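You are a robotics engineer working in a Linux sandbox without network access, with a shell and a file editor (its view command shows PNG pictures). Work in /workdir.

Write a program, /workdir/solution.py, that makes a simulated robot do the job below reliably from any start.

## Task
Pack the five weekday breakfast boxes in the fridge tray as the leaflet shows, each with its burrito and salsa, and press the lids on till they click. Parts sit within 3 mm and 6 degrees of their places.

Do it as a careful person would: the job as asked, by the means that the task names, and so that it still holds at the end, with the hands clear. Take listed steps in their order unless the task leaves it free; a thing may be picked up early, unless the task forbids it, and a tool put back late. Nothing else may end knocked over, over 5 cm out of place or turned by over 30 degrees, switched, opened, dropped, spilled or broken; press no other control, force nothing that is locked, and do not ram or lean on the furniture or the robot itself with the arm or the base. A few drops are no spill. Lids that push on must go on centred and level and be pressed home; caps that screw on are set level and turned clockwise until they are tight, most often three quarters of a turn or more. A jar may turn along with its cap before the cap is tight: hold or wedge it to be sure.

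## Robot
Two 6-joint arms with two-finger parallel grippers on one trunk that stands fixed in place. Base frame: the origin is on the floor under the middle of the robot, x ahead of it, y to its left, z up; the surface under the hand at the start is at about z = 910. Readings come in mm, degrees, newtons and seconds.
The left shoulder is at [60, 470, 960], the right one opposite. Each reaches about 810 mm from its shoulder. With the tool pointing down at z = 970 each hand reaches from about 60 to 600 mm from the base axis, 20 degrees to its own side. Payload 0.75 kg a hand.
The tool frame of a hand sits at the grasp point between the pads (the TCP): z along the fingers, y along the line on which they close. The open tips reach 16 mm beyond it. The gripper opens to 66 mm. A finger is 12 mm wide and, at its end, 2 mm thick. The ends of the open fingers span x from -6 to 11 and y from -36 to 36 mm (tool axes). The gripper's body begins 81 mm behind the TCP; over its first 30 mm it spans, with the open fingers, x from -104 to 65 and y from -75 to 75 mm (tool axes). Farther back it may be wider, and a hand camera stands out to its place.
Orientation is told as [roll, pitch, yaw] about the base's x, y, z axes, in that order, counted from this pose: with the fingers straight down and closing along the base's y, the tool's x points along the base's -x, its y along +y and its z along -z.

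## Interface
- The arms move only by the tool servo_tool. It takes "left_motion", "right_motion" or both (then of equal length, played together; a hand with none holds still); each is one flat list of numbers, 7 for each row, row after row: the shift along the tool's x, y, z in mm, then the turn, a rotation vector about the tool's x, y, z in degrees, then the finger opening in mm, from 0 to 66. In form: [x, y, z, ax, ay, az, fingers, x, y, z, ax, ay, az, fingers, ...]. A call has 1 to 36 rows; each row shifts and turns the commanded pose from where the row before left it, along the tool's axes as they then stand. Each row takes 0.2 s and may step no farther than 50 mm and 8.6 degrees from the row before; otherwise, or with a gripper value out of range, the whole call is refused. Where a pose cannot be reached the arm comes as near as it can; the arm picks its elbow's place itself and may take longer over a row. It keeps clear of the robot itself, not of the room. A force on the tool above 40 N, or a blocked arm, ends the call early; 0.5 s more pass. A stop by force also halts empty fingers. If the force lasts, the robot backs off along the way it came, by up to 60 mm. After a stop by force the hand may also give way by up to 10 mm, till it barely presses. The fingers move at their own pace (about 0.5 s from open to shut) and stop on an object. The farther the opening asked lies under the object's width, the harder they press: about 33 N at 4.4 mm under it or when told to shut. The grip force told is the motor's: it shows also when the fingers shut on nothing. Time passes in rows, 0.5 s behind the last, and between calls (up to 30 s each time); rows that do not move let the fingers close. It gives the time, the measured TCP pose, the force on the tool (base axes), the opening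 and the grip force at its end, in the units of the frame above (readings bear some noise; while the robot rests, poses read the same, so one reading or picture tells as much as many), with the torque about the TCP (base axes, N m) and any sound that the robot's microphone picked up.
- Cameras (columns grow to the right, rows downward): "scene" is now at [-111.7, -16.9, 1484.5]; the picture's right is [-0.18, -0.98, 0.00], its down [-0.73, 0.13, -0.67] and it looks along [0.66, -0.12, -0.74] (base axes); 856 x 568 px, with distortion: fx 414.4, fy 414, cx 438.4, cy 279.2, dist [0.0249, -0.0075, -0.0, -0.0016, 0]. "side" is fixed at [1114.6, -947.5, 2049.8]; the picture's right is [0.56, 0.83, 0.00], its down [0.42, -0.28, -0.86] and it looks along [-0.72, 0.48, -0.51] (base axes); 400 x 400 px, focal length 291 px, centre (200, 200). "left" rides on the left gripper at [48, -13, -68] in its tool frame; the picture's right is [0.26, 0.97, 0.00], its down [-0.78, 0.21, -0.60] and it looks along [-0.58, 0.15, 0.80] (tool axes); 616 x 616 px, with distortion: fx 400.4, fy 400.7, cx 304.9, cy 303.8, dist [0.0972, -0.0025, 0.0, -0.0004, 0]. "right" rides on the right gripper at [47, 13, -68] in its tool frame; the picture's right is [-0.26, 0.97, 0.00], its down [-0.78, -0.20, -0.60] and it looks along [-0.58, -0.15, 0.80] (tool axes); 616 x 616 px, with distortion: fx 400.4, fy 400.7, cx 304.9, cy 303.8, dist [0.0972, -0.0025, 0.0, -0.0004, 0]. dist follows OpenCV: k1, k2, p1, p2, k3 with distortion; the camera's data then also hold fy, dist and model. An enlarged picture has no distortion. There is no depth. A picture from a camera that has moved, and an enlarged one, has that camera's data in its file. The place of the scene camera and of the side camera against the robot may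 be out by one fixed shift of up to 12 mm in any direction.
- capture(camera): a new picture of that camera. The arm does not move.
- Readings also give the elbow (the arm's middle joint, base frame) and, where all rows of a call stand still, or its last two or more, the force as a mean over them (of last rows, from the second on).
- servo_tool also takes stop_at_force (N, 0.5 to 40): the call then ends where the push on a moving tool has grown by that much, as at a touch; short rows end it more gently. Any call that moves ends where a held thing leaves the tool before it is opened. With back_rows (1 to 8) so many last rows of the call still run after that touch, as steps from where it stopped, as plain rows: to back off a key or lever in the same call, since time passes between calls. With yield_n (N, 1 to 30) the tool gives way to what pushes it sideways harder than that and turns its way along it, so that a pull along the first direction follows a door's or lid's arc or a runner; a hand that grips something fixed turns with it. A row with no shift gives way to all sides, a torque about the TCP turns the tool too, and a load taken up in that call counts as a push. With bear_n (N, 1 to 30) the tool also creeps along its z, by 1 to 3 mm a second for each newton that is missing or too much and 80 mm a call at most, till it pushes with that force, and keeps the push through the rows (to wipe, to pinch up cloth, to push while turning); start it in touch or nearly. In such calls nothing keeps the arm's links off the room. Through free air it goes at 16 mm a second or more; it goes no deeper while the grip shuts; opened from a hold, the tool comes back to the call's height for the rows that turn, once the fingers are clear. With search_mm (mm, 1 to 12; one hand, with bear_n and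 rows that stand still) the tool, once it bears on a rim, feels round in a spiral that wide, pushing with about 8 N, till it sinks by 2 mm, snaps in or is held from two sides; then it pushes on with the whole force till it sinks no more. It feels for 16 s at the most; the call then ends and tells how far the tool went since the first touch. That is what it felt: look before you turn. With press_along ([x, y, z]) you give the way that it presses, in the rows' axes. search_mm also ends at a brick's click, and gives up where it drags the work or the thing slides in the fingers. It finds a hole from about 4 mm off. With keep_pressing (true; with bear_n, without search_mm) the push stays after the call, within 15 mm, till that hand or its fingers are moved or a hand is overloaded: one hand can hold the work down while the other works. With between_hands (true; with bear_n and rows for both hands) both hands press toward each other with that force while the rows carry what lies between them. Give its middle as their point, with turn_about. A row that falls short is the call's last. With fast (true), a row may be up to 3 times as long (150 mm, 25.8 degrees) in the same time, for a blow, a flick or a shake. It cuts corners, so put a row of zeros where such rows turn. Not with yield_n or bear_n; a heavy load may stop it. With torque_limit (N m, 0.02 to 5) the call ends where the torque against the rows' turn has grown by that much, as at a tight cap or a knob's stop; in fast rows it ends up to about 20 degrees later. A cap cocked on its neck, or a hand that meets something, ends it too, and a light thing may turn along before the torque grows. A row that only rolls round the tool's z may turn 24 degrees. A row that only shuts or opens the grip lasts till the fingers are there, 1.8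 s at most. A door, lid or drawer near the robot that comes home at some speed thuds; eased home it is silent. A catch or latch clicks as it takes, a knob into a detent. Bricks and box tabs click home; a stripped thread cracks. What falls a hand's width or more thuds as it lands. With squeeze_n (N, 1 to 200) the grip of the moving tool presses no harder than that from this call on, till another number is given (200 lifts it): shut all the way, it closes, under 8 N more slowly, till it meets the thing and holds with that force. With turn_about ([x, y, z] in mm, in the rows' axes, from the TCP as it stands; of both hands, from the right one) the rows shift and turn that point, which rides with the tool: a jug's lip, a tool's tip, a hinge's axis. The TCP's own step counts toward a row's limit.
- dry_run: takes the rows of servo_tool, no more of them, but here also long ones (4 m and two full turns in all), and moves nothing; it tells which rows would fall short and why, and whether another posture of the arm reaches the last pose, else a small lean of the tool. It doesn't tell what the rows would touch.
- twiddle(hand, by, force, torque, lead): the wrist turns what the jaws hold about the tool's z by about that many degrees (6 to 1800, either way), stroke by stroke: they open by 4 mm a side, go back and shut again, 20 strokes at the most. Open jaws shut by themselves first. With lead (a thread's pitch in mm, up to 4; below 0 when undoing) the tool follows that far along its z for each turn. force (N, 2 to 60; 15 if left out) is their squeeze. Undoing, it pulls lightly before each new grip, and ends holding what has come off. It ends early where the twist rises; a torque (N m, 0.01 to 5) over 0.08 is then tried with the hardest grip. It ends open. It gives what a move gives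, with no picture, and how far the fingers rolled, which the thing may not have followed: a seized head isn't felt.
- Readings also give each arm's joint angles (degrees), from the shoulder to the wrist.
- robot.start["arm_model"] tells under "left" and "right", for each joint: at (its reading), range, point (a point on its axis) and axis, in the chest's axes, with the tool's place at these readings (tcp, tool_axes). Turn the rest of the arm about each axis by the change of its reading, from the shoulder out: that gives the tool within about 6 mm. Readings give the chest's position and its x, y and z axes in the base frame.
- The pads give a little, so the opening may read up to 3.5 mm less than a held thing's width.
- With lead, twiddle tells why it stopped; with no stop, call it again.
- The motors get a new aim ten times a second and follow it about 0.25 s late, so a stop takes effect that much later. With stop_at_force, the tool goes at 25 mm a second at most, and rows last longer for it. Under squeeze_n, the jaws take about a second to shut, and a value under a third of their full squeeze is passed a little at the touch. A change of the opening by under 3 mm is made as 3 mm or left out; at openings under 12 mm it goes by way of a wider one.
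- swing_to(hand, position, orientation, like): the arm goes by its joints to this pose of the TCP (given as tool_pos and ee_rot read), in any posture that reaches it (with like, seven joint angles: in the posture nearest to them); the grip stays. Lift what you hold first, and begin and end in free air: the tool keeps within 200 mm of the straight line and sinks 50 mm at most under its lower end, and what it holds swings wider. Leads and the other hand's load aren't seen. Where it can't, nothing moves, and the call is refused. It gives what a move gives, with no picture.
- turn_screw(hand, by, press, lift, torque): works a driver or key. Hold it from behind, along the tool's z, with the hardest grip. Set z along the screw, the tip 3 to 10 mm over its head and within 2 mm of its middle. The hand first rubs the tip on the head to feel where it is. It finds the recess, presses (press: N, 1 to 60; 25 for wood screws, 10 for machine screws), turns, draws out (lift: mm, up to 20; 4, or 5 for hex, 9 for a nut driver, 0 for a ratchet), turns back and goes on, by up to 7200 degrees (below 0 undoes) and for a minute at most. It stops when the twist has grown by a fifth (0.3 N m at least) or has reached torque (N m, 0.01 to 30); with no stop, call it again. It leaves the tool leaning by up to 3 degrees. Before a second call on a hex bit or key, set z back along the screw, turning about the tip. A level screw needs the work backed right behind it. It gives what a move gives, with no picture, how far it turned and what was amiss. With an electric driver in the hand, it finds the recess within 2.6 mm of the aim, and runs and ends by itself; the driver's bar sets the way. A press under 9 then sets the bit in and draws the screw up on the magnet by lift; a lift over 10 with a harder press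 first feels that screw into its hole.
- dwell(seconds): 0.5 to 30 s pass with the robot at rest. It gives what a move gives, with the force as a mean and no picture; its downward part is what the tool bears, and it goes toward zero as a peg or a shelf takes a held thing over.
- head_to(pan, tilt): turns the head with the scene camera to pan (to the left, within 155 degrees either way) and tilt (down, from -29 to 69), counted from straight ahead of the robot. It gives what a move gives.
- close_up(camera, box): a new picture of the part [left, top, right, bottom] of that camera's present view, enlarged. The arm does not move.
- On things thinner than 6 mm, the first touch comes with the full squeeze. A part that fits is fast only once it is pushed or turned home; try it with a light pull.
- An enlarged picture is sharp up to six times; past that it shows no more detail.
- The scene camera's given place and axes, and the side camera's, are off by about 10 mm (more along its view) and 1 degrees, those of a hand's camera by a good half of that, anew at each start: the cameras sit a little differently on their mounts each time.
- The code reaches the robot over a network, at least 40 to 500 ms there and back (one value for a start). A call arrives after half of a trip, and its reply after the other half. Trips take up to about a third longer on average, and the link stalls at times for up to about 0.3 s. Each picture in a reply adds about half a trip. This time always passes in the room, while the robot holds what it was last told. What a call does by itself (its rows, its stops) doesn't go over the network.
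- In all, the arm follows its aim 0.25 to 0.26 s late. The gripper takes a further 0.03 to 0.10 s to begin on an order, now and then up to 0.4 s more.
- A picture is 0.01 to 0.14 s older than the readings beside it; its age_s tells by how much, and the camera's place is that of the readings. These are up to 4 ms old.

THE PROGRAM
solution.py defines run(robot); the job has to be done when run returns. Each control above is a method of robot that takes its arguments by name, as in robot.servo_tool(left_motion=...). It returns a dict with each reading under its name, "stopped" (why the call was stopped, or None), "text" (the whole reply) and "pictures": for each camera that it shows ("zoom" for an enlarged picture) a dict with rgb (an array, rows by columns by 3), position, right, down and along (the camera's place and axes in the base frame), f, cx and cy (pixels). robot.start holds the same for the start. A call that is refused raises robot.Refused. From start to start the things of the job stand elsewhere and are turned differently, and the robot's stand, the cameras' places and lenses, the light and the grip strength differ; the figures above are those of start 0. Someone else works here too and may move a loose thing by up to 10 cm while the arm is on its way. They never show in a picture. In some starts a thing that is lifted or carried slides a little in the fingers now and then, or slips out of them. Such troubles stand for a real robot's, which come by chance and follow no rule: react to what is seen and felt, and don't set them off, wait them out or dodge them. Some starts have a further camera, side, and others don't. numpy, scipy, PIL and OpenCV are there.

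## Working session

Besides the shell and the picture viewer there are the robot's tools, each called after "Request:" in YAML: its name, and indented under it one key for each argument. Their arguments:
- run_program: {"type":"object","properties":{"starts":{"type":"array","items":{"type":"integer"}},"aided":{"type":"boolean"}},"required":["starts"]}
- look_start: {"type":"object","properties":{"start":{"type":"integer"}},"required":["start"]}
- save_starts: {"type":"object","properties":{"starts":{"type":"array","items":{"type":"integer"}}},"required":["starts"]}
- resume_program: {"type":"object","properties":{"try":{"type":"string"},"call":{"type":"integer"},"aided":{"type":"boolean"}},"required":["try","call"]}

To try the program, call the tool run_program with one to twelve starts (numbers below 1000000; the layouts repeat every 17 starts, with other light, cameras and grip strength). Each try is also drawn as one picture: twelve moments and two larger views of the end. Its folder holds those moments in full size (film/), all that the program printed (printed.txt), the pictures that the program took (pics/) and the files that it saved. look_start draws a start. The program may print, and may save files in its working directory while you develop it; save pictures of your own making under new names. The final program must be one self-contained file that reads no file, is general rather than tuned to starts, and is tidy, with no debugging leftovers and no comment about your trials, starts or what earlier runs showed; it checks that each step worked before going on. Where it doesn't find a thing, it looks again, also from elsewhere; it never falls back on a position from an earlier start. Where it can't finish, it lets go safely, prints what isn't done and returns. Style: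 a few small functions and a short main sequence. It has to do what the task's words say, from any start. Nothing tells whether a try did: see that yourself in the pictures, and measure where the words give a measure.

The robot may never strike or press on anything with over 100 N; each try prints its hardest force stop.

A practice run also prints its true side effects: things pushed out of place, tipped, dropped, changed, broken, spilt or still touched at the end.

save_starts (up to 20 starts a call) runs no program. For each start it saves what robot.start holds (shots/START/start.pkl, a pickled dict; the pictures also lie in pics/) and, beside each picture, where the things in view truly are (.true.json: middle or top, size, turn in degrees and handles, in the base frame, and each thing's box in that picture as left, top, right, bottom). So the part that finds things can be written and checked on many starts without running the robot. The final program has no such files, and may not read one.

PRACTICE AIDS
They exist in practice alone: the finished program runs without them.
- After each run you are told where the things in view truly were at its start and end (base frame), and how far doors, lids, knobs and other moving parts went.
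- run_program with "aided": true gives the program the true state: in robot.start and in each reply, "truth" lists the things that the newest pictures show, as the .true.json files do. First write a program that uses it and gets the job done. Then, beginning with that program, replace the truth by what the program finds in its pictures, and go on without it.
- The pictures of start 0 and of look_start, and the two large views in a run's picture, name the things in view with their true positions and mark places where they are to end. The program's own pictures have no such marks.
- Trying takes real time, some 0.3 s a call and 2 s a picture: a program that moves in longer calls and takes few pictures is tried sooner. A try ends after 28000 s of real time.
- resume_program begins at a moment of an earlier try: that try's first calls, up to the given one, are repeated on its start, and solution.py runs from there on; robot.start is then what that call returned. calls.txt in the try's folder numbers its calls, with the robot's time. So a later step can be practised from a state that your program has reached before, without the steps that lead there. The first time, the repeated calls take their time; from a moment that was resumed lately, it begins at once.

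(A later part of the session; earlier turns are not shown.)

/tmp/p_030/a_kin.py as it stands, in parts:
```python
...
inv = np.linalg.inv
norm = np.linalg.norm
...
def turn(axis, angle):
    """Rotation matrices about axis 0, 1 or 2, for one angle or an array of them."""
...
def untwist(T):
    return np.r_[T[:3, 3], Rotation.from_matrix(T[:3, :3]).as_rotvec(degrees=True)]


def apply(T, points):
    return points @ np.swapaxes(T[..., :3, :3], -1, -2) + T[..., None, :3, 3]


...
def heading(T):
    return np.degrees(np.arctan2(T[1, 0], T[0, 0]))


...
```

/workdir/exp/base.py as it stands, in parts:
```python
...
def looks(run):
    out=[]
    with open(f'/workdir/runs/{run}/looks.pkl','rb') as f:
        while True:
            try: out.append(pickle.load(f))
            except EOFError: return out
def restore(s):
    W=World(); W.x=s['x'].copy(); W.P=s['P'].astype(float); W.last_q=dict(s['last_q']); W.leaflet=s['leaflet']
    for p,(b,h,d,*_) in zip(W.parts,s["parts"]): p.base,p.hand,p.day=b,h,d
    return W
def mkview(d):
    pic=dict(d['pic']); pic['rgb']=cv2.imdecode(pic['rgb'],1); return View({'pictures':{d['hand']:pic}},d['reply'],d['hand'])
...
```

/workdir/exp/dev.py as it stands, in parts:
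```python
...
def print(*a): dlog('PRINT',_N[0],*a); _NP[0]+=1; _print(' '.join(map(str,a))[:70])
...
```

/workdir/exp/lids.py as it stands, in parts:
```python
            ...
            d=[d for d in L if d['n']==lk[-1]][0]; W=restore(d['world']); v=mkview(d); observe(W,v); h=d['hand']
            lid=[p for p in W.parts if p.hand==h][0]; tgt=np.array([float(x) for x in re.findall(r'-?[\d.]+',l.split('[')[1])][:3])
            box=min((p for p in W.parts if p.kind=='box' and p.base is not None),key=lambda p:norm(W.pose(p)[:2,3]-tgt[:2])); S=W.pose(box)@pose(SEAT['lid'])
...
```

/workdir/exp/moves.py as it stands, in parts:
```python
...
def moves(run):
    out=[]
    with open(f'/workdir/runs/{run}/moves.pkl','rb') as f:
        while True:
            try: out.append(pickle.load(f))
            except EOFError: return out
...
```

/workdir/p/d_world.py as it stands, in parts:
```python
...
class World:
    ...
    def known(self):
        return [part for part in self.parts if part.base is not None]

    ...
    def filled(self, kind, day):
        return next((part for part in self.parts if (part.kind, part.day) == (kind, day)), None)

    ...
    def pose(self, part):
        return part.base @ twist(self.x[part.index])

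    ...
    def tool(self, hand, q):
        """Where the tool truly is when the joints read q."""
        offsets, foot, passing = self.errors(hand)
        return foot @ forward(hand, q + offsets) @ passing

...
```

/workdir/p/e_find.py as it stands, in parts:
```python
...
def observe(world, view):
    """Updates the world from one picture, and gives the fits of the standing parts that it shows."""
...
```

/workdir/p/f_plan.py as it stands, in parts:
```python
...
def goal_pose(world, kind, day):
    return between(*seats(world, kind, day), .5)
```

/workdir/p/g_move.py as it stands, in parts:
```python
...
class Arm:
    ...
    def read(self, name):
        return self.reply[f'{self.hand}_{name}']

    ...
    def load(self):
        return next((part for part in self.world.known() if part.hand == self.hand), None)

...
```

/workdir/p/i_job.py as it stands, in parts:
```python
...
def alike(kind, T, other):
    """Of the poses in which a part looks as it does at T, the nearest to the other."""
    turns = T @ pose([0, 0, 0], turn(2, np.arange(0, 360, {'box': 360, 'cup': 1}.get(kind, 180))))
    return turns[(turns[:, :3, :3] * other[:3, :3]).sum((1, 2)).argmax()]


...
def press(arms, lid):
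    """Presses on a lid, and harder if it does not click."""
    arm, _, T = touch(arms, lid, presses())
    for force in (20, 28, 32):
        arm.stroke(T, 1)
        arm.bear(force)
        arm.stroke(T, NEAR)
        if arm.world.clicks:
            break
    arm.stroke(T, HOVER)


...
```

View /workdir/v/a.png

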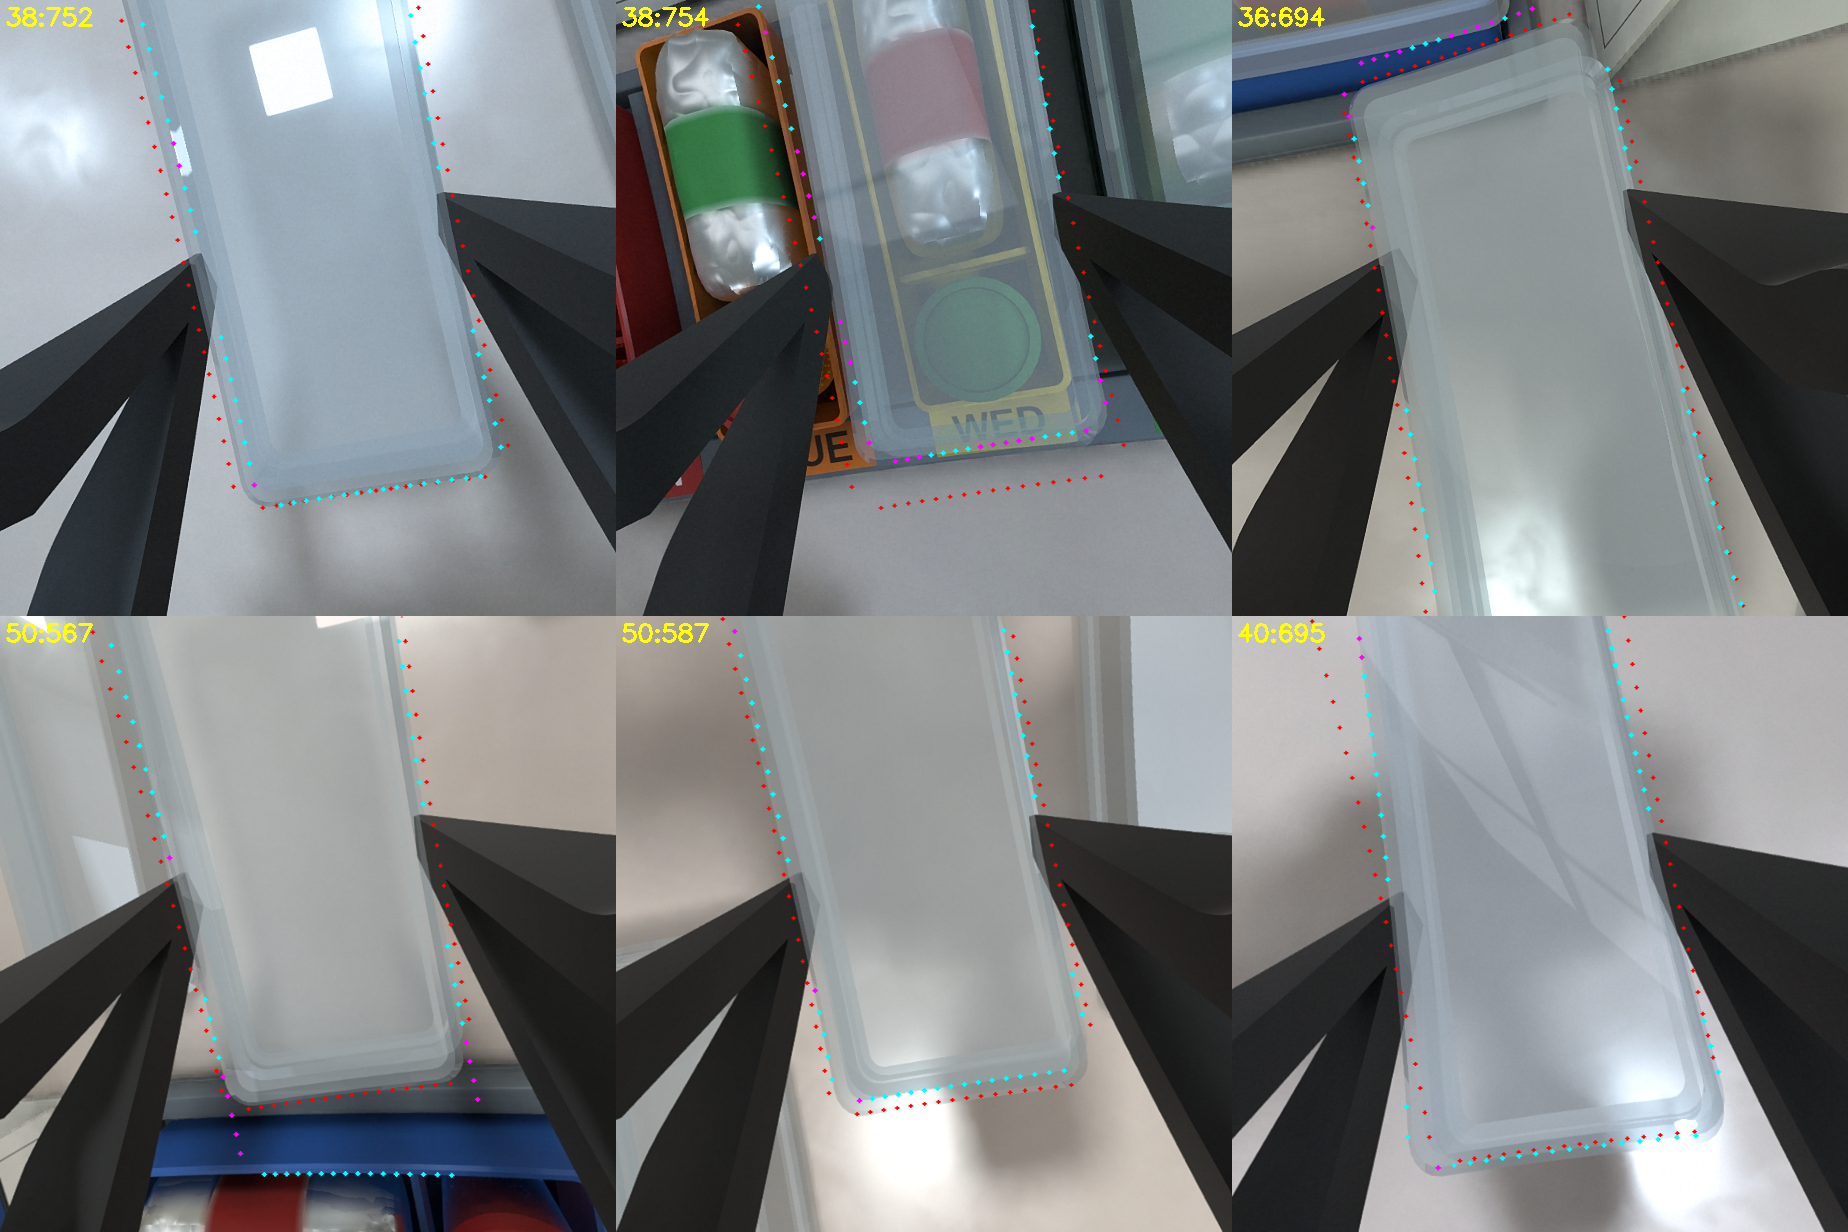

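```bash
cd /workdir && cat > exp/bias.py <<'E'
# final errors: truth (box frame / tray frame) against the program's belief
exec(open('/workdir/exp/base.py').read())
R={'box':[],'burrito':[],'cup':[]}
for run in sorted(sum([glob.glob(f'/workdir/runs/{a}*') for a in sys.argv[1:]],[])):
    try: d=pickle.load(open(run+'/end.pkl','rb'))
    except Exception: continue
    W=restore(d['world']); U=d['truth']; tray=[t for t in U if 'tray' in t['name']][0]
    yaw=np.clip(heading(W.pose(W.tray)),tray['yaw']+89.5,tray['yaw']+90.5); Tt=pose([*tray['centre'][:2],910],turn(2,yaw))
    for day in range(5):
        loc={}
        for k,x in (('box',0),('burrito',25.5),('cup',-56.5)):
            c=[apply(inv(Tt),np.array([t['centre']]))[0,:2]-[8.3+x,(2-day)*86] for t in U if k in t['name'] and t['tilt'] in (0,90)]; c=[e for e in c if norm(e)<8]
            p=W.filled(k,day)
            if c and p and (k=='box' or 'box' in loc):
                loc[k]=c[0]; b=apply(inv(W.pose(W.tray)),W.pose(p)[None,:3,3])[0,:2]-[8.3+x,(2-day)*86]
                R[k].append([day,*c[0],*(c[0]-loc['box']),*(b-c[0])])
for k,r in R.items():
    r=np.array(r); print(k,len(r),'tray frame mean',r[:,1:3].mean(0),'sd',r[:,1:3].std(0),'box frame',r[:,3:5].mean(0),r[:,3:5].std(0),'belief-truth',r[:,5:].mean(0),r[:,5:].std(0))
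    print('    |tray| sorted tail',np.sort(norm(r[:,1:3],axis=1))[-8:],'|box|',np.sort(norm(r[:,3:5],axis=1))[-8:])
    for day in range(5): print('    day',day,r[r[:,0]==day,1:].mean(0))
E
python3 exp/bias.py 032
```

```text
box 49 tray frame mean [0.15 0.03] sd [1.34 0.97] box frame [0. 0.] [0. 0.] belief-truth [ 0.15 -0.08] [1.06 0.68]
    |tray| sorted tail [2.43 2.47 2.68 2.75 2.84 2.85 2.93 3.38] |box| [0. 0. 0. 0. 0. 0. 0. 0.]
    day 0 [ 0.24 -0.31  0.    0.    0.07 -0.25]
    day 1 [ 0.27 -0.01  0.    0.    0.34  0.06]
    day 2 [ 0.2   0.19  0.    0.   -0.01 -0.26]
    day 3 [ 0.2   0.2   0.    0.    0.06 -0.14]
    day 4 [-0.15  0.09  0.    0.    0.26  0.17]
burrito 48 tray frame mean [0.52 0.02] sd [1.3  1.06] box frame [0.4  0.04] [1.11 0.94] belief-truth [ 0.   -0.06] [0.86 0.76]
    |tray| sorted tail [2.4  2.49 2.6  2.61 2.79 2.9  2.94 3.77] |box| [1.94 2.05 2.36 2.42 2.5  2.73 3.14 3.4 ]
    day 0 [ 0.75 -0.46  0.51 -0.15  0.1  -0.59]
    day 1 [-0.03 -0.06 -0.3  -0.05  0.12  0.02]
    day 2 [ 0.31 -0.11  0.28 -0.08  0.14  0.22]
    day 3 [ 0.27  0.33  0.06  0.14 -0.02 -0.03]
    day 4 [ 1.25  0.43  1.4   0.34 -0.32  0.1 ]
cup 49 tray frame mean [0.14 0.19] sd [1.17 1.08] box frame [-0.01  0.17] [0.93 0.9 ] belief-truth [ 0.05 -0.02] [0.96 0.72]
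    |tray| sorted tail [2.31 2.32 2.34 2.38 2.53 2.71 2.9  3.64] |box| [1.59 1.68 1.76 1.94 1.94 2.13 2.37 2.56]
    day 0 [ 0.03 -0.1  -0.21  0.21  0.3  -0.09]
    day 1 [-0.03  0.3  -0.3   0.31  0.36 -0.18]
    day 2 [ 0.7   0.39  0.49  0.21 -0.05 -0.09]
    day 3 [-0.3   0.16 -0.5  -0.04 -0.04 -0.04]
    day 4 [ 0.25  0.19  0.4   0.11 -0.33  0.29]
```

```bash
cd /workdir && cat > exp/first.py <<'E'
# believed miss of the last stroke against the measured result, for each final placement
import sys,re,glob,numpy as np
np.set_printoptions(precision=1,suppress=True,linewidth=200)
vec=lambda s:np.array(s.split(),float)
rows=[]
for run in sorted(glob.glob(f'/workdir/runs/{sys.argv[1]}*')):
    cur=None
    for l in open(run+'/log.txt'):
        if l.startswith('PICK'): cur=dict(run=run[-2:],n=l.split()[1],kind=l.split()[3],g=l.split()[-1],z=int(l.split(',')[2]),placing=False,loads=[])
        if cur is None: continue
        if l.startswith('PLACE'): cur['placing']=True
        if l.startswith('   load'): cur['loads'].append(vec(l.split('[')[1].split(']')[0]))
        if cur['placing'] and l.startswith('   stroke') and l.split()[2]!='12' and 'miss' not in cur:
            m=vec(l.split('[')[1].split(']')[0]); cur.update(miss=(m[:2]+m[3:5])/2,h=float(l.split()[2]),dz=float(l.split()[3]),k=int(l.split()[5]))
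        if l.startswith('   result'): cur['res']=vec(l.split('[')[1].split(']')[0])
        if ('ACCEPT' in l or 'REJECT' in l) and 'res' in cur and cur['kind']==l.split()[2] and '[' in l:
            cur['tray'],cur['box']=[vec(s.split(']')[0]) for s in l.split('[')[1:3]]; cur['ok']=l.split()[0][0]; rows.append(cur); cur=None
for kind in ('box','burrito','cup'):
    for hand in 'LR':
        r=[c for c in rows if c['kind']==kind and c['g'][0]==hand and (c['z']<915 or kind=='box')]
        if not r: continue
        m=np.array([c['miss'] for c in r]); e=np.array([c['res'][:2] for c in r])
        print(kind,hand,len(r),'miss',m.mean(0),m.std(0),'result',e.mean(0),e.std(0),'result-miss',(e-m).mean(0),(e-m).std(0),'h %.1f dz %.1f±%.1f'%(np.mean([c['h'] for c in r]),np.mean([c['dz'] for c in r]),np.std([c['dz'] for c in r])),'rej',sum(c['ok']=='R' for c in r))
        if len(sys.argv)>2 and kind==sys.argv[2]:
            for c in r: print('    ',c['run'],c['n'],c['g'],c['ok'],'h',c['h'],c['dz'],c['k'],'miss',c['miss'],'res',c['res'][:2],'tray',c['tray'][:2],'load',sum(c['loads'])[:5])
E
python3 exp/first.py 032 burrito
```

```text
box L 29 miss [ 0.1 -0.2] [0.5 0.7] result [ 0.2 -0.5] [0.6 0.8] result-miss [ 0.1 -0.2] [0.4 0.4] h -0.5 dz 1.4±0.6 rej 0
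box R 22 miss [ 0.3 -0.2] [0.5 0.6] result [0.2 0.1] [0.6 0.6] result-miss [-0.1  0.2] [0.3 0.4] h -0.5 dz 1.4±0.4 rej 0
burrito L 20 miss [ 0.1 -0.1] [0.7 0.6] result [ 0.5 -0.6] [1.2 0.7] result-miss [ 0.4 -0.5] [0.9 0.5] h 3.8 dz -0.4±1.0 rej 5
     22 380 L3/46 A h 2.5 -1.7 2 miss [0.5 0. ] res [-0.2  0.2] tray [0.  0.1] load [ 1.3  0.  -1.3  0.  -2.2]
     22 403 L3/35 A h 4.5 0.1 1 miss [-0.2 -0.2] res [ 0.6 -1. ] tray [ 0.9 -1.7] load [-1.2 -0.2 -0.9  0.   1.8]
     34 319 L3/55 A h 3.5 -1.2 2 miss [0.3 0.5] res [-0.5  0.3] tray [-0.4 -0.4] load [ 1.   0.  -1.4  0.  -1.1]
     34 356 L3/41 A h 4.5 -0.1 1 miss [0.3 1.1] res [1.8 0.2] tray [ 2.2 -0.3] load [ 2.5  0.1 -0.1  0.  -3.7]
     36 315 L3/55 A h 5.5 1.3 2 miss [-0.7 -1.2] res [ 0.1 -1.2] tray [-0.3 -0.3] load [ 0.8  0.  -0.9 -0.1 -0.6]
     36 339 L3/41 R h 4.5 -0.2 1 miss [-0.4 -0.7] res [ 1.4 -1.7] tray [ 1.1 -2.4] load [-2.  -0.2 -0.2  0.   3.8]
     38 370 L3/55 A h 4.5 -1.1 3 miss [ 0.7 -0.3] res [ 0.1 -1.2] tray [ 0.1 -0.9] load [-0.9  0.1 -1.7  0.   0.7]
     38 394 L3/35 R h 5.5 -1.7 1 miss [0.6 0.1] res [ 2.1 -0.3] tray [ 2.4 -0.6] load [-2.8 -0.3 -0.2  0.   4. ]
     40 320 L3/55 R h 3.5 -0.9 3 miss [-1.2 -0.7] res [-2.2 -0.9] tray [-2.2 -0.8] load [ 1.5  0.  -1.2  0.  -1.1]
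     40 377 L3/35 A h 3.5 -1.8 1 miss [ 0.2 -0.6] res [ 1.1 -1.3] tray [ 1.  -1.7] load [-0.8 -0.2 -0.7  0.   1.5]
     41 347 L3/41 R h 4.5 -0.7 1 miss [-0.5 -0.6] res [ 1.1 -1.9] tray [ 1.3 -2.5] load [ 1.8  0.1  0.   0.  -2.6]
     43 353 L3/41 A h 4.5 0.9 1 miss [-0.2  0.2] res [ 0.3 -0.8] tray [ 0.5 -1.6] load [-1.3 -0.3 -0.3  0.   2.8]
     46 307 L3/51 A h 5.5 -1.5 3 miss [-0.8  0.8] res [-0.5  0.1] tray [-0.6  0. ] load [ 0.  -0.3 -0.4  0.   0.2]
     46 344 L3/41 A h 4.5 0.2 2 miss [ 0.8 -0.1] res [1.5 0.3] tray [1.7 0.1] load [-1.3  0.1 -0.4  0.1  1.8]
     46 363 L3/28 A h 2.5 -0.9 1 miss [ 0.3 -0.8] res [ 1.2 -1.2] tray [ 1.1 -1.4] load [-1.   0.1 -0.7  0.   1.4]
     47 308 L3/41 R h 5.5 -0.1 1 miss [ 1.1 -0.2] res [ 2. -1.] tray [ 2.4 -1.2] load [-2.1  0.3 -0.3  0.   2.5]
     47 433 L3/28 A h 1.5 0.5 1 miss [ 0.5 -0.4] res [ 0.2 -1.1] tray [ 1.2 -1.1] load [ 1.1  0.9 -1.5  0.3 -1.4]
     47 455 L3/28 A h 2.5 -1.2 1 miss [-0.2  1.3] res [0.5 0.7] tray [0.4 0.1] load [-0.7 -0.3 -0.4 -0.1  1.2]
     50 385 L3/55 A h 3.5 0.3 3 miss [-0.6  0. ] res [-2.   0.3] tray [-1.7  0.7] load [ 2.4 -0.2 -1.5  0.  -2.4]
     50 406 L3/35 A h -0.5 1.9 1 miss [1.5 0.2] res [ 1.3 -0.5] tray [ 2.1 -0.4] load [ 1.   0.1 -4.3  0.1 -1.1]
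burrito R 29 miss [-0.   0.2] [0.7 0.7] result [0.3 0.5] [0.5 0.8] result-miss [0.3 0.3] [0.6 0.4] h 4.0 dz -0.2±1.2 rej 1
     22 300 R3/28 A h 3.5 -1.5 2 miss [1.3 0.9] res [0.7 0.6] tray [0.7 0.5] load [-0.2 -0.2 -0.7  0.1  0.5]
     22 338 R3/35 A h 3.5 -0.0 1 miss [0.  0.2] res [ 0.6 -0.2] tray [0.8 0. ] load [-0.4  0.3 -0.2  0.   0.6]
     22 359 R3/41 A h 4.5 -0.8 1 miss [0.6 0.6] res [1.  0.9] tray [0.8 0.8] load [-1.   0.2 -0.6  0.   1.7]
     34 248 R3/20 A h 5.5 0.0 1 miss [ 0.9 -1. ] res [ 0.5 -0.2] tray [0.1 0.1] load [-0.5 -0.1 -0.4  0.   0.9]
     34 273 R3/28 A h 2.5 0.2 1 miss [-0.2 -0.1] res [0.1 0.4] tray [0.3 0.4] load [-0.4 -0.3 -0.9  0.   0.7]
     34 296 R3/41 A h 3.5 -1.2 1 miss [-0.8 -0.8] res [-0.1 -0.4] tray [-0.2 -0.3] load [-1.4  0.4 -0.3  0.2  2.1]
     36 251 R3/28 A h 3.5 -1.7 1 miss [0.2 0.1] res [ 0.6 -0. ] tray [ 1.2 -0.5] load [-0.6  0.  -0.5  0.3  0.8]
     36 271 R3/28 A h 2.5 1.5 2 miss [-1.  -0.8] res [-0.5 -0.4] tray [-0.5 -0.7] load [ 0.6 -0.3  0.1  0.1  0.7]
     36 292 R3/35 A h 4.5 0.4 1 miss [-0.9  0.5] res [0.1 0.8] tray [0.2 0.6] load [-0.6  0.4 -0.8  0.1  1.1]
     38 285 R3/20 A h 3.5 0.7 1 miss [-0.1  1.1] res [0.3 2. ] tray [0.2 1.8] load [ 0.2 -0.1 -0.4  0.   0.3]
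     38 350 R3/41 A h 4.5 0.3 1 miss [0.2 1.5] res [1.  1.5] tray [1.1 1.3] load [-1.6  0.2 -0.6  0.   2.5]
     40 236 R3/10 A h 3.5 -0.3 1 miss [-0.7 -0.4] res [-0.  -0.4] tray [-0.7 -0.2] load [-0.7 -0.3 -0.7  0.   0.4]
     40 257 R3/28 A h 3.5 -1.1 2 miss [ 0.2 -0.1] res [ 0.7 -0.1] tray [ 1. -0.] load [-0.7 -0.5 -0.8  0.   1.4]
     40 279 R3/41 A h 1.5 -0.2 1 miss [-0.9 -0.3] res [-0.3 -0.3] tray [ 0.2 -0.4] load [ 0.8 -0.2 -0.8  0.  -1.4]
     41 260 R3/20 A h 4.5 -0.0 1 miss [ 0.7 -0.7] res [ 1.2 -0.3] tray [ 1.5 -0.3] load [ 1.2  0.1 -0.5  0.  -1.2]
     41 284 R3/28 A h 5.5 1.4 1 miss [-0.5 -0.4] res [-0.3  0.2] tray [-0.1 -0.6] load [-0.2 -0.3 -0.6  0.   0.7]
     41 305 R3/41 A h 5.5 1.9 1 miss [-1.2  0.5] res [0.3 1. ] tray [0.2 0.7] load [-1.5  0.2 -0.6  0.1  2.4]
     41 326 R3/55 A h 5.5 -0.3 1 miss [-0.8  0.6] res [-0.9  1.2] tray [-0.3  1.1] load [ 1.1  0.3 -1.  -0.2 -0.6]
     43 232 R3/20 A h 3.5 -0.5 1 miss [0.1 0.5] res [0.3 0.5] tray [0.2 1.1] load [ 0.  -0.2 -0.9  0.   0. ]
     43 254 R3/28 A h 4.5 -1.7 2 miss [0.1 0.2] res [-0.3  1.1] tray [-0.   1.2] load [ 0.9 -0.4 -0.8  0.  -0.6]
     43 278 R3/41 A h 5.5 -1.8 2 miss [-0.   0.8] res [0.8 1.2] tray [0.7 0.7] load [-1.2  0.3 -0.5  0.   2.2]
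     43 322 R3/55 A h 4.5 -1.7 4 miss [ 0.8 -0.3] res [-0.3 -0.2] tray [-0.3 -0.1] load [-0.5  0.2 -1.4  0.   0.2]
     46 223 R3/28 A h 3.5 -1.6 1 miss [0.2 0.3] res [0.9 0.2] tray [0.8 0.2] load [-0.5  0.1 -1.2  0.2  1. ]
     46 246 R3/46 A h 3.5 -1.7 1 miss [-0.6 -0.8] res [ 0.  -0.8] tray [ 0.3 -0.2] load [ 1.8  0.  -1.1  0.1 -1.4]
     47 258 R3/28 A h 8.5 1.5 3 miss [0.6 0.5] res [0.6 0.2] tray [-0.1  0.2] load [-1.2  0.3  0.2  0.   0.9]
     47 284 R3/46 A h 4.5 1.4 3 miss [0.2 1.1] res [0.5 1.5] tray [0.7 1.9] load [ 0.5 -0.3 -0.8 -0.1  0.8]
     50 250 R3/20 A h 0.5 2.0 1 miss [0.9 0.6] res [0.2 1.3] tray [-0.   1.5] load [ 0.4 -0.5 -3.4  0.  -0.8]
     50 289 R3/35 R h 3.5 0.5 1 miss [0.4 0.9] res [0.2 2.2] tray [-0.2  1.8] load [ 0.1 -0.3 -0.7 -0.1  0. ]
     50 361 R3/41 A h 3.5 -0.3 1 miss [-0.8 -0.6] res [ 0.1 -0.3] tray [ 0.3 -0.7] load [-2.2  0.5 -0.6  0.1  3.1]
cup L 4 miss [0.1 0. ] [0.4 0.4] result [ 0.  -0.3] [0.4 0.7] result-miss [-0.1 -0.3] [0.4 0.3] h -0.5 dz 1.2±0.4 rej 0
cup R 46 miss [0.2 0.2] [0.6 0.7] result [0.1 0.3] [0.6 0.7] result-miss [-0.1  0.1] [0.3 0.4] h -0.5 dz 1.4±0.6 rej 3
```

```bash
cd /workdir && cat > exp/lids2.py <<'E'
# believed miss of each lid at the first stroke onto its box, and the true box error against the belief
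exec(open('/workdir/exp/base.py').read()); import re
def stream(f):
    with open(f,'rb') as h:
        while True:
            try: yield pickle.load(h)
            except EOFError: return
np.set_printoptions(precision=1)
for run in sorted(glob.glob(f'/workdir/runs/{sys.argv[1]}*')):
    L=open(run+'/log.txt').read().split('\n'); M={m['n']:m for m in stream(run+'/moves.pkl')}; K={d['n']:d for d in stream(run+'/looks.pkl')}
    for i,l in enumerate(L):
        if l.startswith('PICK'): g=l.split()[-1]; load=''
        if l.startswith('   load'): load=re.sub(' +',' ',l.split('[')[1].split(']')[0])
        if l.startswith('PLACE') and 'lid' in l and float(re.findall(r'[\d.]+',l.split('[')[1])[2])>930:
            blk=L[i:]; blk=blk[:next(k for k,m in enumerate(blk) if m.startswith(('ADVANCE','RECOVER')))]
            st=[m for m in blk if m.startswith('   stroke') and m.split()[2] not in('12','1')]
            if not st: continue
            w=st[0].split(); n0=int(w[1])-int(w[5])+1; n=int([m for m in blk if m.startswith('  look')][0].split()[1]); d=K[n]
            W=restore(d['world']); observe(W,mkview(d)); lid=[p for p in W.known() if p.hand][0]
            tgt=np.array(re.findall(r'-?[\d.]+',l.split('[')[1])[:3],float); day=int(round(2-apply(inv(W.pose(W.tray)),tgt[None])[0,1]/86)); G=goal_pose(W,'lid',day)
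            E=inv(G)@alike('lid',W.tool(lid.hand,M[n0]['q'])@W.pose(lid),G); e=untwist(E); ends=apply(E,np.array([[86,0,0],[-86,0,0.]]))
            out='BLOCKED' if any('go down' in m for m in blk) else 'NOCLICK' if any('not click' in m for m in blk) else 'snap-in-hand' if 'clicks 1' in ' '.join(blk) else 'ok'
            print(run[-2:],n0,g,'day',day,'x %.1f y %.1f %.1f z %.1f %.1f'%(e[0],ends[0,1],ends[1,1],ends[0,2],ends[1,2]),'last dz',w[3],'n',w[5],out,'| load',load,flush=True)
E
python3 exp/lids2.py 032
```

```text
22 546 R-30/28 day 4 x -0.7 y 0.1 0.1 z 0.2 -0.3 last dz 0.4 n 1 ok | load  0.2 0. -1. -0.8 0.9 0.3
22 581 R-30/28 day 3 x 0.1 y -0.2 -0.2 z -0.3 -0.6 last dz 0.0 n 1 ok | load -0.2 -0. 0.7 0.3 -0.9 0. 
22 612 R-30/35 day 2 x -0.8 y -1.1 -0.3 z 0.1 -0.2 last dz 0.4 n 1 ok | load  0.1 -0.1 -0.3 -0.1 -0.2 0.1
22 645 R-60/46 day 1 x -0.0 y -1.0 -0.8 z 4.6 4.3 last dz 4.9 n 4 BLOCKED | load -0.2 -0.2 -0.3 0. 0.1 0.2
22 674 R-45/46 day 1 x 0.1 y -0.5 0.1 z -0.2 -1.2 last dz -0.2 n 1 ok | load  0. -0.1 0.1 -0.1 0.3 0.1
22 748 L-30/28 day 0 x -0.1 y -0.2 -0.2 z -0.4 0.2 last dz 0.4 n 1 ok | load  0.3 0.3 -0.3 -0.6 -0.2 -0.2
34 533 R45/46 day 4 x 0.2 y -0.8 -0.4 z -1.6 -1.1 last dz -0.9 n 1 ok | load -1. -0.7 -1.1 0.2 -0.8 -1.1
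34 563 R-30/28 day 3 x 0.5 y 0.5 0.3 z 1.3 0.5 last dz 1.4 n 1 ok | load -0.2 -0.2 0. -0.3 -0.2 -0.1
34 593 R-30/35 day 2 x -0.3 y -0.0 0.5 z -0.2 0.1 last dz 0.5 n 1 ok | load  0. 0. -0.9 -0.4 -0.6 0.3
34 624 R-60/46 day 1 x -0.3 y 0.5 0.5 z 4.0 3.1 last dz 2.2 n 2 ok | load -0.1 0.1 -0.4 0. 0.3 0.1
34 722 L-30/35 day 0 x 0.6 y -0.1 0.6 z 5.9 3.5 last dz 4.8 n 4 BLOCKED | load 0.3 0. 0.6 0.1 0. 0.1
34 821 L-30/28 day 0 x 0.6 y -0.5 -0.2 z 3.0 3.0 last dz 2.8 n 3 ok | load 0.9 0.1 0.2 0.4 0. 0.1
36 667 R-30/28 day 4 x -0.5 y -0.3 -0.5 z 1.3 0.7 last dz 1.5 n 1 ok | load  0.4 -0.2 -1. 0.1 0. -0.1
36 758 R60/46 day 3 x 0.9 y -0.1 -0.7 z 0.0 -0.4 last dz 0.3 n 1 ok | load  0.1 0.3 0.9 0.3 -0. -0.1
36 792 R-30/35 day 2 x -0.3 y 1.1 0.9 z -0.6 -0.5 last dz -0.0 n 1 ok | load -0.1 -0.1 -0.5 -0. 0.9 -0.1
36 823 R-30/46 day 1 x -0.9 y 0.2 -0.5 z -0.5 -0.5 last dz 0.0 n 1 ok | load -0.1 -0.1 -0.2 -0. -0.1 0.1
36 904 L-30/35 day 0 x 0.6 y -0.2 -1.0 z 7.2 6.5 last dz 0.2 n 2 ok | load -0.2 0.1 0.7 -0.2 0.2 -0.1
38 699 R-30/28 day 4 x 0.6 y -0.0 0.7 z 0.3 -0.4 last dz 0.4 n 1 ok | load -0.9 -0.2 0.1 -0.6 -1.1 0.3
38 731 R45/46 day 3 x -0.6 y -1.2 -0.6 z 1.4 1.3 last dz 1.8 n 1 ok | load  0.6 0.2 0.1 0.3 0.1 -0. 
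38 762 R-30/35 day 2 x 2.0 y 2.9 1.8 z 16.3 12.1 last dz 14.3 n 2 BLOCKED | load  0.3 -0.2 -0.4 -0. 0.3 0.2
40 531 R-30/28 day 4 x 1.3 y 0.9 0.1 z 6.4 3.9 last dz 4.8 n 4 BLOCKED | load -0. -0.1 -0.2 0. -0.5 -0. 
40 566 R-30/35 day 4 x 0.1 y 0.4 -0.1 z 1.2 0.8 last dz 1.5 n 1 ok | load  0.2 -0.3 0.5 -0.2 -0.8 -0.1
40 596 R45/35 day 3 x -0.1 y -0.1 0.4 z 0.8 0.4 last dz 1.1 n 1 ok | load -0.3 -0.1 0.2 0.2 -0.9 0.2
40 626 R-30/35 day 2 x 0.2 y 0.7 0.4 z 2.9 2.1 last dz 0.9 n 2 ok | load  0.2 -0.1 -0.7 0.1 0.1 0.2
40 653 R-45/46 day 1 x 0.1 y -0.6 0.0 z -0.4 -0.8 last dz -0.1 n 1 ok | load  0.1 -0.2 -0.5 0.1 0.1 0.3
40 732 L-30/35 day 0 x -0.4 y -0.1 0.4 z 1.6 0.4 last dz 1.5 n 1 ok | load  0.4 -0. 1. -0. 0.2 0.1
41 569 R-30/28 day 4 x -0.2 y 0.5 -0.1 z 1.6 1.1 last dz 1.8 n 1 ok | load -0. -0.2 -0. -0.5 -0.4 -0.1
41 604 R45/35 day 3 x -0.1 y -0.2 -0.3 z 4.2 3.6 last dz 1.8 n 2 NOCLICK | load -2.8 -0.1 0. 0.2 -0.9 0.2
41 659 R-30/28 day 3 x -0.2 y 0.2 -0.0 z 1.9 1.4 last dz 1.6 n 2 ok | load -0.4 0.2 3.7 -0.1 -0.7 0.5
41 687 R-30/35 day 2 x -0.2 y 0.4 -0.6 z 0.3 -0.3 last dz 0.5 n 1 ok | load  1.9 0.1 -0.2 0.1 -0.2 -0.1
41 719 R-30/46 day 1 x 0.8 y 1.7 0.3 z 5.7 4.3 last dz 5.3 n 4 BLOCKED | load -0.3 -0.1 0.1 -0. -0.1 -0.1
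41 755 R-45/41 day 1 x -0.0 y -0.1 0.0 z 2.9 2.2 last dz 0.3 n 2 ok | load  0.1 -0.1 -0.1 -0. 0. 0. 
41 826 L-30/35 day 0 x 0.0 y -0.4 -0.1 z 2.1 1.7 last dz 1.2 n 2 ok | load -0.5 0.2 0. 0.3 0.1 0.3
43 519 R-30/28 day 4 x 0.8 y 0.4 0.4 z 3.8 2.6 last dz 1.2 n 2 ok | load -0.3 -0.3 -0.1 -0.1 0.1 -0.6
43 557 R45/35 day 3 x 0.9 y 0.5 0.3 z 0.8 0.5 last dz 1.1 n 1 ok | load -0.5 -0.4 -3.1 0.9 -2.9 0.6
43 592 R-30/35 day 2 x 0.4 y -0.2 0.4 z 2.9 1.6 last dz 1.8 n 2 ok | load -0.5 -0.1 -0.5 0.5 0.6 -0.5
43 623 R-45/46 day 1 x 0.3 y 0.7 0.7 z 1.9 1.7 last dz 0.2 n 2 ok | load  0.1 -0. 0.2 -0. 0. -0.1
43 700 L-30/35 day 0 x 0.7 y 0.3 0.0 z 0.1 0.1 last dz 0.6 n 1 ok | load  0. 0.4 0.2 0.2 -0.1 -0.5
46 554 R-30/35 day 4 x -0.1 y 0.5 0.0 z 0.5 -0.0 last dz 0.8 n 1 ok | load -0.9 -0.1 -0.4 -0.1 0.1 -0.2
46 582 R-30/35 day 3 x -0.3 y 0.1 0.4 z -0.4 -0.3 last dz 0.2 n 1 ok | load -1.1 -0.1 -0.7 -0.4 0.5 -0.1
46 618 R-60/46 day 2 x 0.9 y 1.1 0.7 z 0.1 -1.9 last dz -0.4 n 1 ok | load  0.5 0.4 -0.4 -0. -0. 0.1
46 670 L-30/28 day 1 x 0.1 y -0.5 -0.5 z 2.2 2.1 last dz 0.2 n 2 ok | load  1. 0.2 0.5 0.3 -0.3 0.3
46 751 L-30/28 day 0 x -0.1 y 0.8 0.2 z 1.0 0.9 last dz 1.5 n 1 ok | load -0.4 0.1 0.2 -0.3 0.2 -0.3
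47 647 R-30/28 day 4 x -0.5 y -0.4 -0.1 z 1.3 1.0 last dz 1.7 n 1 ok | load  0.4 -0.2 -0.5 -0.5 -0.1 0. 
47 678 R-30/46 day 3 x -0.1 y 0.2 0.8 z 7.3 5.3 last dz 6.6 n 2 BLOCKED | load -0.2 -0.4 -1. -0.1 0.2 -0.5
47 715 R-30/41 day 3 x -0.6 y 0.3 0.6 z -1.1 -0.4 last dz -0.3 n 1 ok | load  0.1 0.1 -0.1 -0.2 -0.1 0.2
47 770 L-30/35 day 2 x 0.6 y 0.2 -0.4 z 2.2 0.9 last dz 0.2 n 2 ok | load  0.9 -0.2 0.4 -0.1 -0.2 -0.1
47 824 L-30/28 day 1 x 0.2 y 0.0 -0.0 z -0.4 -0.2 last dz 0.2 n 1 ok | load -0.1 0.2 -0.2 0. 0.2 -0.3
47 876 L-30/28 day 0 x 1.7 y -1.7 -1.1 z 0.8 -0.4 last dz 0.7 n 1 ok | load -0.1 0.3 0.7 0.1 0.2 -0.4
50 594 R-30/35 day 4 x 0.9 y 0.9 0.6 z 7.7 5.6 last dz 6.2 n 2 BLOCKED | load  2.4 0.1 -0.9 0.2 0.9 0.2
```

```bash
cd /workdir && cat > exp/drift.py <<'E'
# true place of each packed box (and its contents in it) after placing, before its lid, and at the end
exec(open('/workdir/exp/base.py').read()); import re
np.set_printoptions(precision=1); A=[]
for run in sorted(glob.glob(f'/workdir/runs/{sys.argv[1]}*')):
    L=looks(run.split('/')[-1]); end=pickle.load(open(run+'/end.pkl','rb')); W=restore(end['world']); tray=[t for t in end['truth'] if 'tray' in t['name']][0]
    Tt=pose([*tray['centre'][:2],910],turn(2,np.clip(heading(W.pose(W.tray)),tray['yaw']+89.5,tray['yaw']+90.5))); log=open(run+'/log.txt').read()
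    def at(U,k,x,day):
        c=[apply(inv(Tt),np.array([t['centre']]))[0,:2]-[8.3+x,(2-day)*86] for t in U if k in t['name'] and t['centre'][2]<942 and t['tilt'] in(0,90)]; c=[e for e in c if norm(e)<8]; return c[0] if c else None
    for day in range(5):
        m=re.search(r'REVIEW (\d+) %d'%day,log)
        if not m: continue
        first=next(at(d['truth'],'box',0,day) for d in L if at(d['truth'],'box',0,day) is not None and not any(h for b,h,*_ in d['world']['parts']))
        U=next(d['truth'] for d in L if d['n']>int(m[1])); r=[first]+[at(V,k,x,day) for V in (U,end['truth']) for k,x in (('box',0),('burrito',25.5),('cup',-56.5))]
        if any(e is None for e in r): continue
        A.append(r); print(run[-2:],day,'box',r[0],'then',r[1]-r[0],'lid',r[4]-r[1],' bur in box',r[2]-r[1],'d',r[5]-r[4]-r[2]+r[1],' cup',r[3]-r[1],'d',r[6]-r[4]-r[3]+r[1])
A=np.array(A); np.set_printoptions(precision=2)
for n,v in (('first',A[:,0]),('fill',A[:,1]-A[:,0]),('lid',A[:,4]-A[:,1]),('bur',A[:,5]-A[:,4]-A[:,2]+A[:,1]),('cup',A[:,6]-A[:,4]-A[:,3]+A[:,1])): print(n,v.mean(0),v.std(0))
E
python3 exp/drift.py 032
```

```text
22 0 box [-0. -1.] then [0. 0.] lid [0. 0.]  bur in box [0.5 0.1] d [0. 0.]  cup [0.5 0.8] d [0. 0.]
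22 1 box [0.3 0. ] then [0. 0.] lid [-1. -0.]  bur in box [-0.5  0.1] d [1. 0.]  cup [-0.5 -1.2] d [1. 0.]
22 2 box [-0.3  0. ] then [0. 0.] lid [-1. -1.]  bur in box [1.5 1.1] d [0. 0.]  cup [ 0.5 -0.2] d [1. 1.]
22 3 box [1.1 1. ] then [0. 0.] lid [0. 0.]  bur in box [ 0.5 -0.9] d [0. 0.]  cup [-0.5 -0.2] d [0. 0.]
22 4 box [1.4 0. ] then [0. 0.] lid [-2. -0.]  bur in box [0.5 1.1] d [2. 0.]  cup [-0.5 -0.2] d [2. 0.]
34 0 box [ 1.8 -1.1] then [0. 0.] lid [-2.  1.]  bur in box [1.5 0.8] d [-0.  0.]  cup [-0.5  0.4] d [0. 1.]
34 1 box [ 0.2 -1.1] then [0. 1.] lid [0. 0.]  bur in box [-0.5 -0.2] d [0. 0.]  cup [1.5 1.3] d [-1.  0.]
34 2 box [-0.3  0.9] then [-0. -1.] lid [0. 1.]  bur in box [-0.5 -1.2] d [0. 0.]  cup [0.5 2.4] d [-0. -1.]
34 3 box [-0.8  1. ] then [0. 0.] lid [-0. -1.]  bur in box [ 0.5 -0.2] d [0. 1.]  cup [0.5 1.4] d [0. 0.]
34 4 box [-2.4  1. ] then [0. 0.] lid [-1. -1.]  bur in box [ 0.5 -1.2] d [1. 1.]  cup [0.5 0.4] d [0. 0.]
36 0 box [-1.2 -1.1] then [0. 3.] lid [ 2. -1.]  bur in box [-1.5 -2.3] d [-1.  0.]  cup [ 0.5 -1.3] d [-1. -1.]
36 1 box [-1.2  1.9] then [0. 0.] lid [-1. -1.]  bur in box [ 0.5 -2.3] d [0. 0.]  cup [-0.5 -1.3] d [1. 1.]
36 2 box [-0.3 -0.1] then [0. 0.] lid [0. 1.]  bur in box [ 0.5 -0.3] d [-0.  0.]  cup [0.5 0.7] d [-0. -1.]
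36 3 box [-0.3 -0.1] then [0. 0.] lid [0. 0.]  bur in box [-0.5 -0.3] d [0. 0.]  cup [-0.5 -0.3] d [0. 0.]
36 4 box [ 0.6 -1.1] then [0. 0.] lid [0. 0.]  bur in box [0.5 0.7] d [0. 0.]  cup [-0.5  1.7] d [0. 0.]
38 2 box [-0.3  0.1] then [-0.  1.] lid [2. 1.]  bur in box [1.5 0.2] d [-1. -0.]  cup [-1.5 -1.5] d [2. 1.]
38 4 box [1.2 0.1] then [1. 0.] lid [ 0. -2.]  bur in box [1.5 2.2] d [ 0. -1.]  cup [-1.5  0.5] d [ 0. -1.]
40 0 box [ 0.2 -0.9] then [0. 0.] lid [0. 0.]  bur in box [ 1.5 -0.8] d [0. 0.]  cup [0.5 1.5] d [0. 0.]
40 1 box [-0.1  0.1] then [ 0. -1.] lid [0. 0.]  bur in box [-0.5  0.2] d [0. 0.]  cup [-0.5 -0.5] d [-0.  1.]
40 2 box [0.7 0.1] then [ 0. -1.] lid [0. 0.]  bur in box [-0.5 -0.8] d [0. 0.]  cup [-0.5  0.5] d [0. 0.]
40 3 box [0.5 0.1] then [0. 0.] lid [0. 0.]  bur in box [ 0.5 -0.8] d [0. 0.]  cup [0.5 0.5] d [0. 0.]
40 4 box [-0.8  1.1] then [ 0. -1.] lid [2. 1.]  bur in box [ 0.5 -0.8] d [0. 0.]  cup [0.5 0.5] d [0. 0.]
41 0 box [-1.  -0.9] then [1. 1.] lid [0. 0.]  bur in box [ 0.5 -0.6] d [0. 0.]  cup [-0.5  1.1] d [0. 0.]
41 1 box [0.4 0.1] then [ 0. -1.] lid [2. 1.]  bur in box [-1.5  1.4] d [ 0. -0.]  cup [-0.5  0.1] d [-1. -0.]
41 2 box [-0.3  0.1] then [0. 0.] lid [1. 0.]  bur in box [0.5 0.4] d [0. 0.]  cup [0.5 0.1] d [-1. -0.]
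41 3 box [ 1.1 -0.9] then [0. 0.] lid [1. 0.]  bur in box [-0.5  0.4] d [-1. -0.]  cup [-0.5  0.1] d [-1. -0.]
41 4 box [2.4 0.1] then [0. 0.] lid [0. 0.]  bur in box [ 0.5 -0.6] d [-0.  1.]  cup [-0.5 -0.9] d [0. 0.]
43 0 box [ 1.1 -2. ] then [0. 0.] lid [0. 0.]  bur in box [0.5 0.9] d [-0. -1.]  cup [-0.5  1.1] d [ 1. -0.]
43 1 box [-0.1 -0. ] then [2. 1.] lid [0. 0.]  bur in box [-0.5 -0.1] d [0. 0.]  cup [-1.5  0.1] d [0. 0.]
43 2 box [-0.3 -2. ] then [1. 1.] lid [0. 0.]  bur in box [0.5 0.9] d [0. 0.]  cup [0.5 0.1] d [0. 0.]
43 3 box [ 0.5 -0. ] then [0. 0.] lid [1. 1.]  bur in box [-0.5  0.9] d [-1. -1.]  cup [-0.5  0.1] d [-0. -1.]
43 4 box [0.3 1. ] then [0. 0.] lid [-1.  0.]  bur in box [ 0.5 -0.1] d [ 1. -0.]  cup [-0.5 -0.9] d [ 1. -0.]
46 0 box [-0.8 -0.1] then [0. 0.] lid [0. 0.]  bur in box [ 0.5 -0.2] d [0. 0.]  cup [-0.5 -0.5] d [0. 0.]
46 1 box [ 0.5 -0.1] then [0. 0.] lid [0. 0.]  bur in box [1.5 0.8] d [0. 0.]  cup [-1.5  0.5] d [0. 0.]
46 2 box [-0.3 -0.1] then [0. 0.] lid [0. 1.]  bur in box [0.5 0.8] d [-1.  0.]  cup [ 1.5 -0.5] d [-1.  0.]
46 3 box [1.  1.9] then [-0. -1.] lid [0. 0.]  bur in box [ 0.5 -0.2] d [-0. -1.]  cup [-0.5 -1.5] d [-1.  0.]
46 4 box [1.2 0.9] then [0. 0.] lid [0. 0.]  bur in box [ 1.5 -0.2] d [0. 0.]  cup [ 0.5 -0.5] d [0. 0.]
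47 0 box [-0.2 -2.1] then [1. 1.] lid [ 1. -1.]  bur in box [0.5 1.4] d [ 0. -0.]  cup [ 0.5 -0.6] d [ 0. -0.]
47 1 box [ 1.8 -0.2] then [-0. -1.] lid [0. 0.]  bur in box [-0.5 -0.6] d [0. 0.]  cup [-0.5  0.4] d [0. 0.]
47 2 box [ 0.7 -0.2] then [-3.   2.1] lid [ 2. -2.]  bur in box [ 1.5 -1.7] d [0. 1.]  cup [ 2.5 -0.7] d [ 0. -0.]
47 3 box [-0.4  0.8] then [0. 0.] lid [0. 0.]  bur in box [0.5 0.4] d [0. 1.]  cup [-1.5 -0.6] d [0. 1.]
47 4 box [-2.5 -0.2] then [0. 0.] lid [0. 0.]  bur in box [1.5 0.3] d [-0. -1.]  cup [1.5 0.3] d [0. 0.]
50 4 box [-1.  1.] then [0. 0.] lid [-1.  0.]  bur in box [0.5 0.9] d [2. 1.]  cup [0.5 0.2] d [1. 1.]
first [ 0.09 -0.04] [1.   0.92]
fill [0.07 0.09] [0.62 0.78]
lid [ 0.09 -0.05] [0.93 0.72]
bur [0.05 0.02] [0.61 0.5 ]
cup [0.07 0.05] [0.7  0.53]
```

```bash
cd /workdir && grep -h -o "\['.*" runs/032_*/log.txt | sed -E 's/[0-9]+/N/g' | sort | uniq -c | sort -rn | cut -c1-200; grep -n "leant" runs/0[23]*/log.txt | cut -c1-200; grep -n "burrito'" /tmp/p_030/f_plan.py
```

```text
     42 ['heard: snap']
      6 ['stopped in row N (right hand): the held thing left the tool; the commanded pose is now the measured one']
      4 ['stopped in row N (left hand): the held thing left the tool; the commanded pose is now the measured one']
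      1 ['the right upper arm leant on something, up to N N']
      1 ['heard: pop']
runs/032_start41/log.txt:664:   ! 710 servo_tool None ['the right upper arm leant on something, up to 6 N']
8:WIDTH = {'box': 57, 'burrito': 41, 'cup': 42.5, 'lid': 57.5}   # between the fingers
9:DROP = {'burrito': 4.5}                   # let go this high: the fingers don't fit between it and its box
10:SEAT = {'box': (0, 0, 0), 'burrito': (25.5, 0, 2.5), 'cup': (-56.5, 0, 2.5), 'lid': (0, 0, 26.5)}   # in a box
11:SYMMETRY = {'box': [0], 'burrito': [0, 180], 'cup': range(0, 360, 10), 'lid': [0, 180]}
92:             'burrito': [(3, 0, 25, 0, WIDTH[kind], 0), (3, 0, 31, 0, WIDTH[kind] - 2, 6)],
171:    step = {'box': 30, 'burrito': 30, 'cup': 360, 'lid': 15}[part.kind]
```

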